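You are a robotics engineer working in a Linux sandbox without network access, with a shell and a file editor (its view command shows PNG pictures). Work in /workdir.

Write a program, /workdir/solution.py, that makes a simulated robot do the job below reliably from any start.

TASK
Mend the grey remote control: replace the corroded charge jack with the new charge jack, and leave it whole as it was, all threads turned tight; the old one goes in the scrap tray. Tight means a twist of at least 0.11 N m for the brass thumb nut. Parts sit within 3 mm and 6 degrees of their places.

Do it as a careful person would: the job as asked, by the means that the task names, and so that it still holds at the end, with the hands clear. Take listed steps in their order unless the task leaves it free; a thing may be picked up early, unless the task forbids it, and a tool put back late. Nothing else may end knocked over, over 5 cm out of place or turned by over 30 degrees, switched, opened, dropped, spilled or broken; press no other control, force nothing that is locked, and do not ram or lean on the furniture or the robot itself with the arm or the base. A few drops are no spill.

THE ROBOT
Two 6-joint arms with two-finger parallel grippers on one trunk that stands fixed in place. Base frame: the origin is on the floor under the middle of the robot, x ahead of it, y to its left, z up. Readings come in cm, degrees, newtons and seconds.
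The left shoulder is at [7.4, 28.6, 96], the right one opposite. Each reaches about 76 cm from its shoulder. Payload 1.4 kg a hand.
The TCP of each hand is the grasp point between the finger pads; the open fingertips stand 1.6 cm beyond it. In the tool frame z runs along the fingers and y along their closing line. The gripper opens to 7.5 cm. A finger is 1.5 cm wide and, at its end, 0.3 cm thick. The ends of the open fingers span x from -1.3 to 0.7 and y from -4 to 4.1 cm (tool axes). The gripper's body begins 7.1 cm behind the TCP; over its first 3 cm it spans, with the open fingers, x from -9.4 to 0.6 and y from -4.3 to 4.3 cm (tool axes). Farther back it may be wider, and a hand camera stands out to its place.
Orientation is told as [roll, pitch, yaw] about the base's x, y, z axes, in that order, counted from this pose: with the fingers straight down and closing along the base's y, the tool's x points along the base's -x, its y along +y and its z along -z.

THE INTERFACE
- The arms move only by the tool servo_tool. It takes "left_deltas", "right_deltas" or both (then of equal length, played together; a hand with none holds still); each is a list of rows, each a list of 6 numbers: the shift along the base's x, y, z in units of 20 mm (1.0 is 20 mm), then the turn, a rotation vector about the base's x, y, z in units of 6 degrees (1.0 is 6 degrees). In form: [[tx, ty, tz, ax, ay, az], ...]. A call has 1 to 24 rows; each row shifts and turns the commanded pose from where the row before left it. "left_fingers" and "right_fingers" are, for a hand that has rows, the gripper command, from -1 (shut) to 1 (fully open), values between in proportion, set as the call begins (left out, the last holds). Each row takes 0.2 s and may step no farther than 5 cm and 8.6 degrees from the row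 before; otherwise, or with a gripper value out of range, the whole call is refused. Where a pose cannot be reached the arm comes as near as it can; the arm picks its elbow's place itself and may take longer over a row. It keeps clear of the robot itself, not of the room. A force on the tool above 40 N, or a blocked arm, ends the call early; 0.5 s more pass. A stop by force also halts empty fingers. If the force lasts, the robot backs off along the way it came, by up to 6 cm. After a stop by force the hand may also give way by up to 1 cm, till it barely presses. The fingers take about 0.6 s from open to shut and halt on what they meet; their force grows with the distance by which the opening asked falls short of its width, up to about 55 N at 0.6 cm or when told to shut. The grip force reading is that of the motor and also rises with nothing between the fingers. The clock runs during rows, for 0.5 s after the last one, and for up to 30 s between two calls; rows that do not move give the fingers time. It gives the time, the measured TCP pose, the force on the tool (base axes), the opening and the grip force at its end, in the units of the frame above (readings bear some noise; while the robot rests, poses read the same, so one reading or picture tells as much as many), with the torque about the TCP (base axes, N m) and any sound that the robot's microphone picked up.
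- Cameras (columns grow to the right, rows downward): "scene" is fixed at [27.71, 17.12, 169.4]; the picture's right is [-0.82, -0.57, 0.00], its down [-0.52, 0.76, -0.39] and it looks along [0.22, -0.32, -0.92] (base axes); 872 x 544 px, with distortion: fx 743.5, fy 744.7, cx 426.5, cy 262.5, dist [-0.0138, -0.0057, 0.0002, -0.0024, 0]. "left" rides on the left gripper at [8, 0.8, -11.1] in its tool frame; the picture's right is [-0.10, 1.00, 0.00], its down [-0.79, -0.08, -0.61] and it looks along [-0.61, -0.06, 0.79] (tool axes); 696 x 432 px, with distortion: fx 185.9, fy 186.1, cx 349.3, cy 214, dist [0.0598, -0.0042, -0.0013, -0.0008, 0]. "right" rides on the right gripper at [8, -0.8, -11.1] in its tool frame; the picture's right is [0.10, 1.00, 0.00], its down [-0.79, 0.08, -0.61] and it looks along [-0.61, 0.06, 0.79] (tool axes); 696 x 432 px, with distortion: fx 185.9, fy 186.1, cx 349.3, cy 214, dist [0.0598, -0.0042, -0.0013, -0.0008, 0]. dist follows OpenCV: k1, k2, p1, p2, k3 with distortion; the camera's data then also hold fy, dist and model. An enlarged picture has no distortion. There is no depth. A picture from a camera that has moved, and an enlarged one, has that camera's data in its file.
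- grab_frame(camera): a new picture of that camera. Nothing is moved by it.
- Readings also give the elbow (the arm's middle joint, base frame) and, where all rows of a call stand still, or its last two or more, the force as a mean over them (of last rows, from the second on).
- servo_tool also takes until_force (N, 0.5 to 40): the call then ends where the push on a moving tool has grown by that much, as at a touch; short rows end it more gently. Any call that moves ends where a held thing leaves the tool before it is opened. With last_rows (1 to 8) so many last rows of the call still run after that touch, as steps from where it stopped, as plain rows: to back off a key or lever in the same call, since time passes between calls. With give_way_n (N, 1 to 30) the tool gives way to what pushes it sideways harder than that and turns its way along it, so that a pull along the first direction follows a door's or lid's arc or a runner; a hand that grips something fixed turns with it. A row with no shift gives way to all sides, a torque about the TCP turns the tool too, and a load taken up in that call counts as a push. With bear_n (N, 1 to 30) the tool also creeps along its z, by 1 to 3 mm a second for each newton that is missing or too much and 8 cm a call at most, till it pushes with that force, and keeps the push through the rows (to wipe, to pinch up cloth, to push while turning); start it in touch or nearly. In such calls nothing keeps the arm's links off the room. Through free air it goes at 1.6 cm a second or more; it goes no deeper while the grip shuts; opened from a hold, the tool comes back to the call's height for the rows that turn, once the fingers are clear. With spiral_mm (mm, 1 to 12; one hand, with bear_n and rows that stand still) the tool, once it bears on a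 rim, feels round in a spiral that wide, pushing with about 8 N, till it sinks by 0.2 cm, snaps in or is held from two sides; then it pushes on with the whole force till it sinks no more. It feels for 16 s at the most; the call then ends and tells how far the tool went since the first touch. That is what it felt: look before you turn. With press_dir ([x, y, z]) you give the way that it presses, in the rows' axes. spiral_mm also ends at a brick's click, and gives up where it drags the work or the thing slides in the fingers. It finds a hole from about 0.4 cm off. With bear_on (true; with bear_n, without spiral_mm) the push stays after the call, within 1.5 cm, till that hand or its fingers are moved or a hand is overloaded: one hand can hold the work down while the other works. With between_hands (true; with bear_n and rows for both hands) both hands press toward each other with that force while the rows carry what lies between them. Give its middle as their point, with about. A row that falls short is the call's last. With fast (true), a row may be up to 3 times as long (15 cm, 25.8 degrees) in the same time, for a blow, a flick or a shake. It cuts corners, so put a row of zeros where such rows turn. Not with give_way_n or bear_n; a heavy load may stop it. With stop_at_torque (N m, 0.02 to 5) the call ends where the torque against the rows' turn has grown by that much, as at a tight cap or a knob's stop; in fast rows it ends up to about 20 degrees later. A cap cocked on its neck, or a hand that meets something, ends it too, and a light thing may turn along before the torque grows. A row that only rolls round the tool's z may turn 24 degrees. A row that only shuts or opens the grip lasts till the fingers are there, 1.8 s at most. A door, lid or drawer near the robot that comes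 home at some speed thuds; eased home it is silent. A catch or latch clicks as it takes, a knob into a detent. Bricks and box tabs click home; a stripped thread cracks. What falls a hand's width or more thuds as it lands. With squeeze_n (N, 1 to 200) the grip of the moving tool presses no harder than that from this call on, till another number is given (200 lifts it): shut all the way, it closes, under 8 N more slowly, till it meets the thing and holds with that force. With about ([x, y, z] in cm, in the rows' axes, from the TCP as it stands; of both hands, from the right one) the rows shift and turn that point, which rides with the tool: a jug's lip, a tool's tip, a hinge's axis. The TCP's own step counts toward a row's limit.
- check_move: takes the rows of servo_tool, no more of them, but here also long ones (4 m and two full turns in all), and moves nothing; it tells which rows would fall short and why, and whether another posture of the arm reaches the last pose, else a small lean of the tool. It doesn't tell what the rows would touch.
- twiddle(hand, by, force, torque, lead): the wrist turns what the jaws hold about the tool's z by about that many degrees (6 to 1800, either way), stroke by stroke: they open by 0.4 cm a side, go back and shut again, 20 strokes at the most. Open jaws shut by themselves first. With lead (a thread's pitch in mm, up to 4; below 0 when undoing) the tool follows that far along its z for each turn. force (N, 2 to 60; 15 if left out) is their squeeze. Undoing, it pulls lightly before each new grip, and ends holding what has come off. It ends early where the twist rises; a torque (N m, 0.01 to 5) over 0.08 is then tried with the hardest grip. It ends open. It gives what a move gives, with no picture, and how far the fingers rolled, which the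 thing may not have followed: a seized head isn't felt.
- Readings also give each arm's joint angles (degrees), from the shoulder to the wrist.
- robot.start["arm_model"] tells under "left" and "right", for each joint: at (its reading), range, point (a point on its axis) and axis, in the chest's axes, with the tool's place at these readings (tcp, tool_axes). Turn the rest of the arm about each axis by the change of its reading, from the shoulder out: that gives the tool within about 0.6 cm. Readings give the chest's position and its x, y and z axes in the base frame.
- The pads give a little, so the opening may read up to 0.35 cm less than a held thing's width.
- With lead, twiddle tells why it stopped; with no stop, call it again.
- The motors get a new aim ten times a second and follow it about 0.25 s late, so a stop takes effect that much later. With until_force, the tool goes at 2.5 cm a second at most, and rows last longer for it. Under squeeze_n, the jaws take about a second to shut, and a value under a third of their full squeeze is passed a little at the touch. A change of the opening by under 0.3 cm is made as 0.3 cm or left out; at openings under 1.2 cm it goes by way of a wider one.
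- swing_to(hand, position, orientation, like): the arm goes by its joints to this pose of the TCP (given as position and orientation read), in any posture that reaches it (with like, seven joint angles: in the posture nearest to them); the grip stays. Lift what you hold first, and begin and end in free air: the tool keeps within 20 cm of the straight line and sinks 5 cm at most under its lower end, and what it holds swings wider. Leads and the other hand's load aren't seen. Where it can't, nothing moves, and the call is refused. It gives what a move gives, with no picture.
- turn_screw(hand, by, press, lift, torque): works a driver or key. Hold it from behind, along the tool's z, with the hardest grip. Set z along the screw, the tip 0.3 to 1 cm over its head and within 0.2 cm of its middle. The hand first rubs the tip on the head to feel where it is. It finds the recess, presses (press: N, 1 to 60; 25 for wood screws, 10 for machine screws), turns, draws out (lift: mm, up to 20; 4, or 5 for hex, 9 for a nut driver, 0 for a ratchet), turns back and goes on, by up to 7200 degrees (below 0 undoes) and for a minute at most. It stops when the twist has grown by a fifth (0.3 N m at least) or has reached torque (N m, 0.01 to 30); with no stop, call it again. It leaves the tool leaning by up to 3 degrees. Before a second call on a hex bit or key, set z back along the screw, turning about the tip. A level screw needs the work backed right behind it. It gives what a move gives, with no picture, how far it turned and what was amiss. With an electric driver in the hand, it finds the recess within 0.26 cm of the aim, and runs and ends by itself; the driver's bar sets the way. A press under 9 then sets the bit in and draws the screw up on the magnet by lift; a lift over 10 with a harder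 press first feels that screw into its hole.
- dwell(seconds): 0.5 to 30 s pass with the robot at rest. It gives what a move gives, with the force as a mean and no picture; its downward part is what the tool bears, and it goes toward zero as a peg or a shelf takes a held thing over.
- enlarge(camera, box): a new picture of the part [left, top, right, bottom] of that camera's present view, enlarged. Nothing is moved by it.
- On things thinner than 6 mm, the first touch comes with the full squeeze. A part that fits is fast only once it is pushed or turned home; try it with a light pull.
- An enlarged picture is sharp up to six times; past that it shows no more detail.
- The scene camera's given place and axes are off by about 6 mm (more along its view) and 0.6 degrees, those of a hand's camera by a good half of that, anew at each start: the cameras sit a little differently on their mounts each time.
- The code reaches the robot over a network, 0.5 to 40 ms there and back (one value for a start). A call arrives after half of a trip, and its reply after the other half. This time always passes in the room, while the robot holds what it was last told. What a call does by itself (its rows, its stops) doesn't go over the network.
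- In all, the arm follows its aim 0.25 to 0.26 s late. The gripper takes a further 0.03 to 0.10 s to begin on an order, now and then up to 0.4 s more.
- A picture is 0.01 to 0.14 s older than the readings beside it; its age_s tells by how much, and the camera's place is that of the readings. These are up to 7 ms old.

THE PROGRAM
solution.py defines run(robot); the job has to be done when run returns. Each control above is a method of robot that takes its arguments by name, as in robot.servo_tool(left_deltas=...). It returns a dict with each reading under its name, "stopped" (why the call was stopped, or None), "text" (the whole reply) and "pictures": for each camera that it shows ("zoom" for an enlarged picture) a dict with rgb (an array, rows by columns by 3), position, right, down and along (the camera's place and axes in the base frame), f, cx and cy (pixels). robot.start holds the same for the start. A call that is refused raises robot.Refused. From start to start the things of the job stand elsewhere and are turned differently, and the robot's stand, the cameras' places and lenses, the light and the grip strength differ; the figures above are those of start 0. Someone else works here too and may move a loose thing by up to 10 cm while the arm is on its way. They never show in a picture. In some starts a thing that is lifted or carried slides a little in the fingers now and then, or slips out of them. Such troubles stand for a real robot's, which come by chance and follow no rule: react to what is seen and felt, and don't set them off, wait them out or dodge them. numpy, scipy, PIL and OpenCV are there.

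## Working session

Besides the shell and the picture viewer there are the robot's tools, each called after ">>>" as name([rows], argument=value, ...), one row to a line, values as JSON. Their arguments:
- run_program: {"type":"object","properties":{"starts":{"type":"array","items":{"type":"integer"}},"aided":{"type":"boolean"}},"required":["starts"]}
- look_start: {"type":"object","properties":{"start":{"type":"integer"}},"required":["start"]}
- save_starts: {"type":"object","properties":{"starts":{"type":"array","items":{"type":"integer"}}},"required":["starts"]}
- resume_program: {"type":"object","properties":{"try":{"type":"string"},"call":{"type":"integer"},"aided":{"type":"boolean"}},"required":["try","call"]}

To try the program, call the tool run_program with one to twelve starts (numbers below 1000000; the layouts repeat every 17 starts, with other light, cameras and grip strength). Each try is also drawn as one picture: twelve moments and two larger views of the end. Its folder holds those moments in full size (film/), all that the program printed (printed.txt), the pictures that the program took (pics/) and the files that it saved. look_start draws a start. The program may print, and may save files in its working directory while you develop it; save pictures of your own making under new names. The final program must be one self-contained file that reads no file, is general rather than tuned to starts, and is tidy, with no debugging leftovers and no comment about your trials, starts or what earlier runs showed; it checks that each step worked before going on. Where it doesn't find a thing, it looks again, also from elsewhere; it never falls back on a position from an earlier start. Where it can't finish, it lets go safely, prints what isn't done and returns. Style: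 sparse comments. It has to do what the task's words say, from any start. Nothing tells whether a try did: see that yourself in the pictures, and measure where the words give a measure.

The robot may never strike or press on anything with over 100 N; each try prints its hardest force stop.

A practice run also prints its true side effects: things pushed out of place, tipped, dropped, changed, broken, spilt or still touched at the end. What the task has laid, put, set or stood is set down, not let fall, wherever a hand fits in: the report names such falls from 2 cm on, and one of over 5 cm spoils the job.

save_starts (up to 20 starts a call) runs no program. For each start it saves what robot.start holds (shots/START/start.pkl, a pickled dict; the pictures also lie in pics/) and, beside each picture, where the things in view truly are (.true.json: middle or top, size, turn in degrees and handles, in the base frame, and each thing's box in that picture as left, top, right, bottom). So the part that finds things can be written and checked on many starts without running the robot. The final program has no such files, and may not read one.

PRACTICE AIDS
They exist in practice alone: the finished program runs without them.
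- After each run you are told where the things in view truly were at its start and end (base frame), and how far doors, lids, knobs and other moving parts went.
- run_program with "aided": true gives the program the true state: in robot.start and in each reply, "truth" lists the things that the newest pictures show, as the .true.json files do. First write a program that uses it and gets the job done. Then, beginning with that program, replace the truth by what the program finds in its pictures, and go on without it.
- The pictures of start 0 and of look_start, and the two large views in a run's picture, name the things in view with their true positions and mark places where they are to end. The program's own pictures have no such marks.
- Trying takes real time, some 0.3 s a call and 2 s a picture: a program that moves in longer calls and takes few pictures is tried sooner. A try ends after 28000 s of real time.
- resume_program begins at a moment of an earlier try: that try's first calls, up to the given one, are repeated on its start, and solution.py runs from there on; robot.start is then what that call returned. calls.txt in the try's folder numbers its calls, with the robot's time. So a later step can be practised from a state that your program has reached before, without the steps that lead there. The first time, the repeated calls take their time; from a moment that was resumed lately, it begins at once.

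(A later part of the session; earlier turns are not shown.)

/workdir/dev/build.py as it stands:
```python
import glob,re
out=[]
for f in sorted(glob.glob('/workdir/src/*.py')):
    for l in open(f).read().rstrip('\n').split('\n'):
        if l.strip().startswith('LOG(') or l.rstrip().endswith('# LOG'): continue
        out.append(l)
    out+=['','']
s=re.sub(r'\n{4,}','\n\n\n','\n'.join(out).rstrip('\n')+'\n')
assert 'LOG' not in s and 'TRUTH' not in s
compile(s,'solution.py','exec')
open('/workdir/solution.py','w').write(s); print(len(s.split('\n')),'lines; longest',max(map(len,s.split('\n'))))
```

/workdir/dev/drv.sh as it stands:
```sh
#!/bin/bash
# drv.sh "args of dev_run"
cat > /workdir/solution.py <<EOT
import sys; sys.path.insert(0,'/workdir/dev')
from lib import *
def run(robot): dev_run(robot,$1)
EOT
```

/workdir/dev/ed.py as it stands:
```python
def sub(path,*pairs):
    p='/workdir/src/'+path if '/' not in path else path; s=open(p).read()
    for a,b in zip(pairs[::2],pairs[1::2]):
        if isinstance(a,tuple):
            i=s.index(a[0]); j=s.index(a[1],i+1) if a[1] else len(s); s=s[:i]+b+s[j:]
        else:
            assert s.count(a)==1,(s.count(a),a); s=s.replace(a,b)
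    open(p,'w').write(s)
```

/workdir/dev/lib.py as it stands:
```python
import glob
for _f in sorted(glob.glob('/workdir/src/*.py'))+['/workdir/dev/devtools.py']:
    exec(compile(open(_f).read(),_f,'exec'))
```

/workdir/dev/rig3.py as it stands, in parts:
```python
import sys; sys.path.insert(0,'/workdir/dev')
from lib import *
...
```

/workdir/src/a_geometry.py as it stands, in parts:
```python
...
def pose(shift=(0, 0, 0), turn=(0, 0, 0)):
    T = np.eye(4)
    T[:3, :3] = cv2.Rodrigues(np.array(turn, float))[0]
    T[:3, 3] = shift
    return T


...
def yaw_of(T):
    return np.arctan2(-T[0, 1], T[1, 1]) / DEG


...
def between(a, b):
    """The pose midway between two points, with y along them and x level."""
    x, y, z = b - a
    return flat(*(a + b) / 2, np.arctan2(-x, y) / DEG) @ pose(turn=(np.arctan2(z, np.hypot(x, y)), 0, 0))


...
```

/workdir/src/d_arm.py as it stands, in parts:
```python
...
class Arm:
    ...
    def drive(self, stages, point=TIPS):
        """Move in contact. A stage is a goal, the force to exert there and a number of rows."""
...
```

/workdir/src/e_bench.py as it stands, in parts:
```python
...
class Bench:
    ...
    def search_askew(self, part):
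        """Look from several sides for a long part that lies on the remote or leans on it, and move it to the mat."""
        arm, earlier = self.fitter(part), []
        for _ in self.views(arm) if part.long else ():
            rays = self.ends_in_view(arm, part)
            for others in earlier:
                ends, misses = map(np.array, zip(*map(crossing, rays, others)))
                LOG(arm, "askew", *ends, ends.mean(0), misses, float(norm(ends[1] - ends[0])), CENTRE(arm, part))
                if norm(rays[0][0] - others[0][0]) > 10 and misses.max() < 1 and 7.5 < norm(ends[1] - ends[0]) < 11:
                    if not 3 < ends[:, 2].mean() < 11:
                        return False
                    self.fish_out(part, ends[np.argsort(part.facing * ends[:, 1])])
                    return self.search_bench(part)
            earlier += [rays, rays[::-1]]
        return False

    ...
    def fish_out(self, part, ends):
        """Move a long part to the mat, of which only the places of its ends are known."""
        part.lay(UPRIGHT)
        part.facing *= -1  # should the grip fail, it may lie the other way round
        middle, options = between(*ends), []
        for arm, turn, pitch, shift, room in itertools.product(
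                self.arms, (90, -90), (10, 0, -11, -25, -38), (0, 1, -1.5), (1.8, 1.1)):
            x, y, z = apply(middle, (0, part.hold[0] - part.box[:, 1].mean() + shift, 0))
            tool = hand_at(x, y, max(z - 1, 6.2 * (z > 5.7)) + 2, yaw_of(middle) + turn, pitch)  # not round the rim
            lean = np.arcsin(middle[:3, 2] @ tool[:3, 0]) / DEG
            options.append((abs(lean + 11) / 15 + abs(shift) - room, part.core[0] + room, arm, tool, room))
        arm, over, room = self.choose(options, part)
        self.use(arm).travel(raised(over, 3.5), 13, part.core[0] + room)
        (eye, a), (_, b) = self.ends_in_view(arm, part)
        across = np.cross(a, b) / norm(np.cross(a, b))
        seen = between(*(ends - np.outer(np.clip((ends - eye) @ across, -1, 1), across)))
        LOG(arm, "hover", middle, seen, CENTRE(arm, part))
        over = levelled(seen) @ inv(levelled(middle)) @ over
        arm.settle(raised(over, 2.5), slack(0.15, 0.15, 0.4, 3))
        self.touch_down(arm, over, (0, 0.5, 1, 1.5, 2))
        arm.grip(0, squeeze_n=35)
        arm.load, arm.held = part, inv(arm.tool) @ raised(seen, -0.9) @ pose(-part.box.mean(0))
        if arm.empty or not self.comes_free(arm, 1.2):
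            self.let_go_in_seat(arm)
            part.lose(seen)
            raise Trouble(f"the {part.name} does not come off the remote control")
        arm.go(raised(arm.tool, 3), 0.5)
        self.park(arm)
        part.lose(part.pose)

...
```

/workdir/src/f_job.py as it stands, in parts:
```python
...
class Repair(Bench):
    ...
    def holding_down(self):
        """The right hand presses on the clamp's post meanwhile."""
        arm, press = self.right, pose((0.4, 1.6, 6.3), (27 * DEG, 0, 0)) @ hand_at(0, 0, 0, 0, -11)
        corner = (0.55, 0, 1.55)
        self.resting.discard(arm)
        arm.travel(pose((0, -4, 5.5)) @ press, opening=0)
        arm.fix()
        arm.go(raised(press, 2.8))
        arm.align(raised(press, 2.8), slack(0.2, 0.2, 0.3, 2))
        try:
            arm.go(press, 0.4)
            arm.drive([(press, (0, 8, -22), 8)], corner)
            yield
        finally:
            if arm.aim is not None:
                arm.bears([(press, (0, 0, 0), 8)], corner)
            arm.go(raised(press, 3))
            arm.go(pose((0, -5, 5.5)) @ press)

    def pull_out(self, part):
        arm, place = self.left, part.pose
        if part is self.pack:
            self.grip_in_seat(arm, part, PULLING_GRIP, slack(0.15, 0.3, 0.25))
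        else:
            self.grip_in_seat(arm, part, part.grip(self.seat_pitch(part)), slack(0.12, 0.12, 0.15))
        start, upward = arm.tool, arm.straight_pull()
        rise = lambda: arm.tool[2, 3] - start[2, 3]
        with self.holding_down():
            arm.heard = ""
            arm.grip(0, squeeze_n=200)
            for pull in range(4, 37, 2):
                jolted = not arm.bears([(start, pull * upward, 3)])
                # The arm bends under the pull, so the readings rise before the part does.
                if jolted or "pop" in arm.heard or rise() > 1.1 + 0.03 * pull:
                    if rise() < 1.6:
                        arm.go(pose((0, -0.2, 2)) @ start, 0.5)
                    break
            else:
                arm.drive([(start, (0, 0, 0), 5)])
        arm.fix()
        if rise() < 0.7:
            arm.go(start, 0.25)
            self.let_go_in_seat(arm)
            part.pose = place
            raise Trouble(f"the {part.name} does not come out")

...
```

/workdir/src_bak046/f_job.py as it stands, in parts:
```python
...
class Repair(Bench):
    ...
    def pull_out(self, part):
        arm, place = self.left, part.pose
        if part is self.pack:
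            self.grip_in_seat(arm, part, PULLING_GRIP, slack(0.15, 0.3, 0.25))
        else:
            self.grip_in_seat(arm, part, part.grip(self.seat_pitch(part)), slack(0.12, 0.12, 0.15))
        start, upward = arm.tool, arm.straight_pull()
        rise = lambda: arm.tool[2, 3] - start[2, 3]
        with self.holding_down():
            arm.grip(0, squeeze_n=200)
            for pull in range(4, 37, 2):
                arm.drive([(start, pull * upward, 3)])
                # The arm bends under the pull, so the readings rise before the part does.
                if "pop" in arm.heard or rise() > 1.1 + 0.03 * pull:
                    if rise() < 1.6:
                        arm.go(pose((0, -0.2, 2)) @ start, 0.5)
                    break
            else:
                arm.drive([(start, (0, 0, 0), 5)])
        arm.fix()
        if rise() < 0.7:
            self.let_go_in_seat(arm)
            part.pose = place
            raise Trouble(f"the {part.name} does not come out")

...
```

```bash
cd /workdir && cat > /tmp/e.py <<'EOF'
import sys; sys.path.insert(0,'/workdir/dev')
from ed import sub
sub('e_bench.py',
'''                if norm(rays[0][0] - others[0][0]) > 10 and misses.max() < 1 and 7.5 < norm(ends[1] - ends[0]) < 11:
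''','''                if norm(rays[0][0] - others[0][0]) > 9 * max(1, *misses) and 7.5 < norm(ends[1] - ends[0]) < 11:
''',
'''        middle, options = between(*ends), []
''','''        middle, options, over_rim = between(*ends), [], 6.05 + part.core[2] / 6
''',
'''max(z - 1, 6.2 * (z > 5.7)) + 2, yaw_of(middle) + turn, pitch)  # not round the rim''','''max(z - 1, over_rim * (z > 5.7)) + 2, yaw_of(middle) + turn, pitch)''')
sub('f_job.py',
'''        """The right hand presses on the clamp's post meanwhile."""''','''        """The right hand presses on the clamp's post meanwhile; gives a way to renew that press."""''',
'''        corner = (0.55, 0, 1.55)
''','''        corner = (0.55, 0, 1.55)
        bear_down = lambda: arm.drive([(press, (0, 8, -22), 8)], corner)
''',
'''            arm.drive([(press, (0, 8, -22), 8)], corner)
            yield
''','''            bear_down()
            yield bear_down
''',
'with self.holding_down():','with self.holding_down() as bear_down:',
'''                if jolted or "pop" in arm.heard or rise() > 1.1 + 0.03 * pull:
                    if rise() < 1.6:
                        arm.go(pose((0, -0.2, 2)) @ start, 0.5)
                    break
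''','''                if "pop" in arm.heard or rise() > 1.1 + 0.03 * pull:
                    if rise() < 1.6:
                        arm.go(pose((0, -0.2, 2)) @ start, 0.5)
                    break
                if jolted:
                    bear_down()
''')
EOF
python /tmp/e.py && python dev/build.py; grep -h "STOP.*right hand): the force" runs/0[6-9]*/log.txt | sed 's/.*measured one//' | head -20; grep -h -A4 "STOP.*right hand): the force" runs/091_start741/log.txt runs/081_start606/log.txt | cut -c1-330
```

```text
1943 lines; longest 120
 [-0.20 0.10 0.60] 1.39 pop
 [1.10 0.40 0.70] 1.40 pop
 [-0.20 -0.60 0.40] 1.40 pop
 [1.30 -0.60 0.30] 1.41 pop
 [0.80 -0.30 2.10] 1.41 pop
 [-0.80 0.20 0.90] 1.41 pop
 [0.00 0.40 -0.10] 2.81 
 [0.20 0.20 0.50] 1.39 pop
 [-0.90 1.90 2.50] 2.81 
202 l STOP stopped in row 3 (right hand): the force on the tool passed its limit at 40 N (the readings are from after the stop); the commanded pose is now the measured one [-0.90 1.90 2.50] 2.81 
203 l anchor [-0.02 -0.09 0.04 -0.10 -0.00 0.00] 
204 r anchor [0.00 0.00 0.06 0.09 -0.11 -0.08] 
205 l go [0.06 -0.33 1.28 -1.09 -0.83 -0.03] 
206 r go [-0.08 0.01 -0.19 -0.17 0.55 0.04] 
--
194 l STOP stopped in row 2 (right hand): the force on the tool passed its limit at 40 N (the readings are from after the stop); the commanded pose is now the measured one [0.00 0.40 -0.10] 2.81 
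195 l anchor [-0.05 0.03 -0.28 0.20 0.18 0.00] 
196 r anchor [0.02 0.02 0.10 0.20 -0.01 -0.07] 
197 r go [0.18 -0.03 0.16 -0.07 -0.45 -0.21] 
198 r go [0.16 -0.02 0.16 -0.19 -0.50 -0.12] 
```

```bash
cd /workdir && dev/drv.sh "resume='091_start741/job171.pkl', stop=3"
```

```text
(no output)
```

>>> resume_program(try="091_start741", call=171, aided=true)

```text
start 741: the program ran to its end; ended at 375 s after 59 calls; force stops 0; side effects: none; picture: runs/092_start741/film.png
truly, at the start (base frame, cm): yellow battery pack middle [41.9, -12.1, 81.5], turned -90.0 degrees; red pack clamp middle [41.9, -18.3, 82.4], turned -90.0 degrees; new charge jack middle [52.3, -4.1, 75.9], turned -1.0 degrees; brass thumb nut middle [41.9, -20.4, 83.2], turned -90.0 degrees; scrap tray top [52.0, 3.3, 75.6], turned -90.0 degrees; grey remote control middle [47.9, -16.2, 79.4], turned -90.0 degrees; repair board middle [47.5, -18.2, 76.2], turned -90.0 degrees; scrap tray middle [52.0, 3.3, 76.1], turned -90.0 degrees
truly, at the end (base frame, cm): yellow battery pack middle [34.6, 4.2, 76.6], turned -89.0 degrees; red pack clamp middle [37.8, -37.4, 76.1], turned -91.0 degrees; new charge jack middle [52.3, -4.1, 75.9], turned -1.0 degrees; brass thumb nut middle [48.0, -38.2, 75.9], turned -12.0 degrees; corroded charge jack middle [41.8, -7.9, 79.2], turned -90.0 degrees; scrap tray top [52.0, 3.3, 75.6], turned -90.0 degrees; scrap tray middle [52.0, 3.3, 76.1], turned -90.0 degrees; grey remote control middle [47.8, -16.0, 79.4], turned -90.0 degrees; repair board middle [47.5, -18.2, 76.2], turned -90.0 degrees; red tape gun middle [67.4, 20.9, 76.9], turned 2.0 degrees; brown carton right bottom flap middle [55.3, 39.5, 74.4], turned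 to -0.0 degrees (shut 90.0, open 0.0); brown carton back bottom flap middle [54.9, 42.5, 75.1], turned to 0.0 degrees (shut 90.0, open 0.0); brown carton right wall middle [63.0, 39.5, 74.4], turned to 2.0 degrees (shut 90.0, open 0.0)
truly, parts that move: brown carton right bottom flap turns from 90 (shut) to 0 (open) degrees: -0 at the start, -0 to -0 on the way, -0 at the end; brown carton back bottom flap turns from 90 (shut) to 0 (open) degrees: 0 at the start, 0 to 0 on the way, 0 at the end; brown carton front bottom flap turns from 90 (shut) to 0 (open) degrees: 0 at the start, 0 to 0 on the way, 0 at the end; brown carton right wall turns from 90 (shut) to 0 (open) degrees: 2 at the start, 2 to 2 on the way, 2 at the end; brown carton back wall turns from 90 (shut) to 0 (open) degrees: 178 at the start, 178 to 178 on the way, 178 at the end; brown carton left bottom flap turns from 90 (shut) to 0 (open) degrees: 0 at the start, 0 to 0 on the way, 0 at the end
3@172 real 175s
```

```bash
cd /workdir && grep -E "drive|STOP" runs/092_start741/log.txt | cut -c1-130; python dev/build.py; cat dev/fuzz.py | head -50
```

```text
206 r drive [-0.13 0.24 -0.42 0.47 0.69 0.27] (0, 8, -22) [-0.60 -6.50 22.00] 0.00 
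208 l drive [0.08 0.12 0.05 0.10 0.09 0.16] [-0.68 1.08 4.00] [-2.80 1.50 -4.30] 2.81 
209 l drive [0.13 0.15 0.11 0.19 0.10 0.26] [-1.02 1.62 6.00] [-2.40 1.90 -6.90] 2.81 
210 l drive [0.03 0.16 0.19 0.09 0.10 0.26] [-1.36 2.16 8.00] [3.70 -2.80 -6.70] 2.81 
211 l drive [0.08 0.23 0.22 0.09 0.10 0.36] [-1.70 2.70 10.00] [4.10 -2.10 -6.70] 2.81 
212 l drive [0.12 0.20 0.39 0.09 0.18 0.31] [-2.03 3.24 12.00] [-0.50 0.20 -9.90] 2.81 
213 l drive [0.38 -0.15 2.84 -1.59 -1.19 0.26] [-2.37 3.78 14.00] [-0.30 0.00 -4.30] 2.81 
214 r drive [0.08 0.38 -0.06 1.46 0.73 -0.06] (0, 0, 0) [-1.10 -0.60 6.20] 0.00 
1943 lines; longest 120
import sys; sys.path.insert(0,'/workdir/dev')
from lib import *
import lib, random
def run(robot):
    rnd=random.Random(str(robot.start['left_position'])+str(robot.start['left_ft_force'])+'a'); plan={}
    send,close_on,steps=Arm.send,Repair.close_on,Repair.steps
    def my_send(self,commands,*a,**k):
        send(self,commands,*a,**k)
        t=apply(self.tool,TIPS)
        if commands and t[2]<9.5 and abs(t[0])<2 and -2<t[1]<14 and 'stop' in plan:
            plan['stop']-=1
            if plan['stop']<0:
                del plan['stop']; LOG(self,'INJECT',t)
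                for arm in (self,self.other): arm.note(self.reply); arm.command=arm.read; arm.anchor()
                raise Jolt('injected')
    def my_close(self,arm,part,goal,grip,squeeze=35):
        if 'miss' in plan:
            plan['miss']-=1
            if plan['miss']<0:
                del plan['miss']; LOG(arm,'INJECT miss'); arm.grip(0,squeeze_n=squeeze); arm.grip(part.across(grip)+1.2); part.lose(part.pose); raise Trouble('miss')
        close_on(self,arm,part,goal,grip,squeeze)
    def my_steps(self):
        def wrap(i,f):
            first=[1]
            def g():
                if first:
                    first.pop(); plan.clear()
                    if 0<i<9:
                        if i in(1,2,3,4,8) and rnd.random()<.5: plan['miss']=rnd.randrange(10) if i in(1,8) else 0
                        else: plan['stop']=rnd.randrange({1:30,2:6,3:12,4:13,5:14,6:12,7:10,8:45}[i])
                f()
            return g
        return [(t,wrap(i,f)) for i,(t,f) in enumerate(steps(self))]
    Arm.send,Repair.close_on,Repair.steps=my_send,my_close,my_steps
    dev_run(robot,attempts=5)
```

```bash
cd /workdir && python dev/build.py && cp solution.py dev/solution_093.py && rm -rf dev/src_093 && cp -r src dev/src_093 && (python -m pyflakes solution.py 2>&1 | head)
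```

```text
1943 lines; longest 120
python3.13: No module named pyflakes
```

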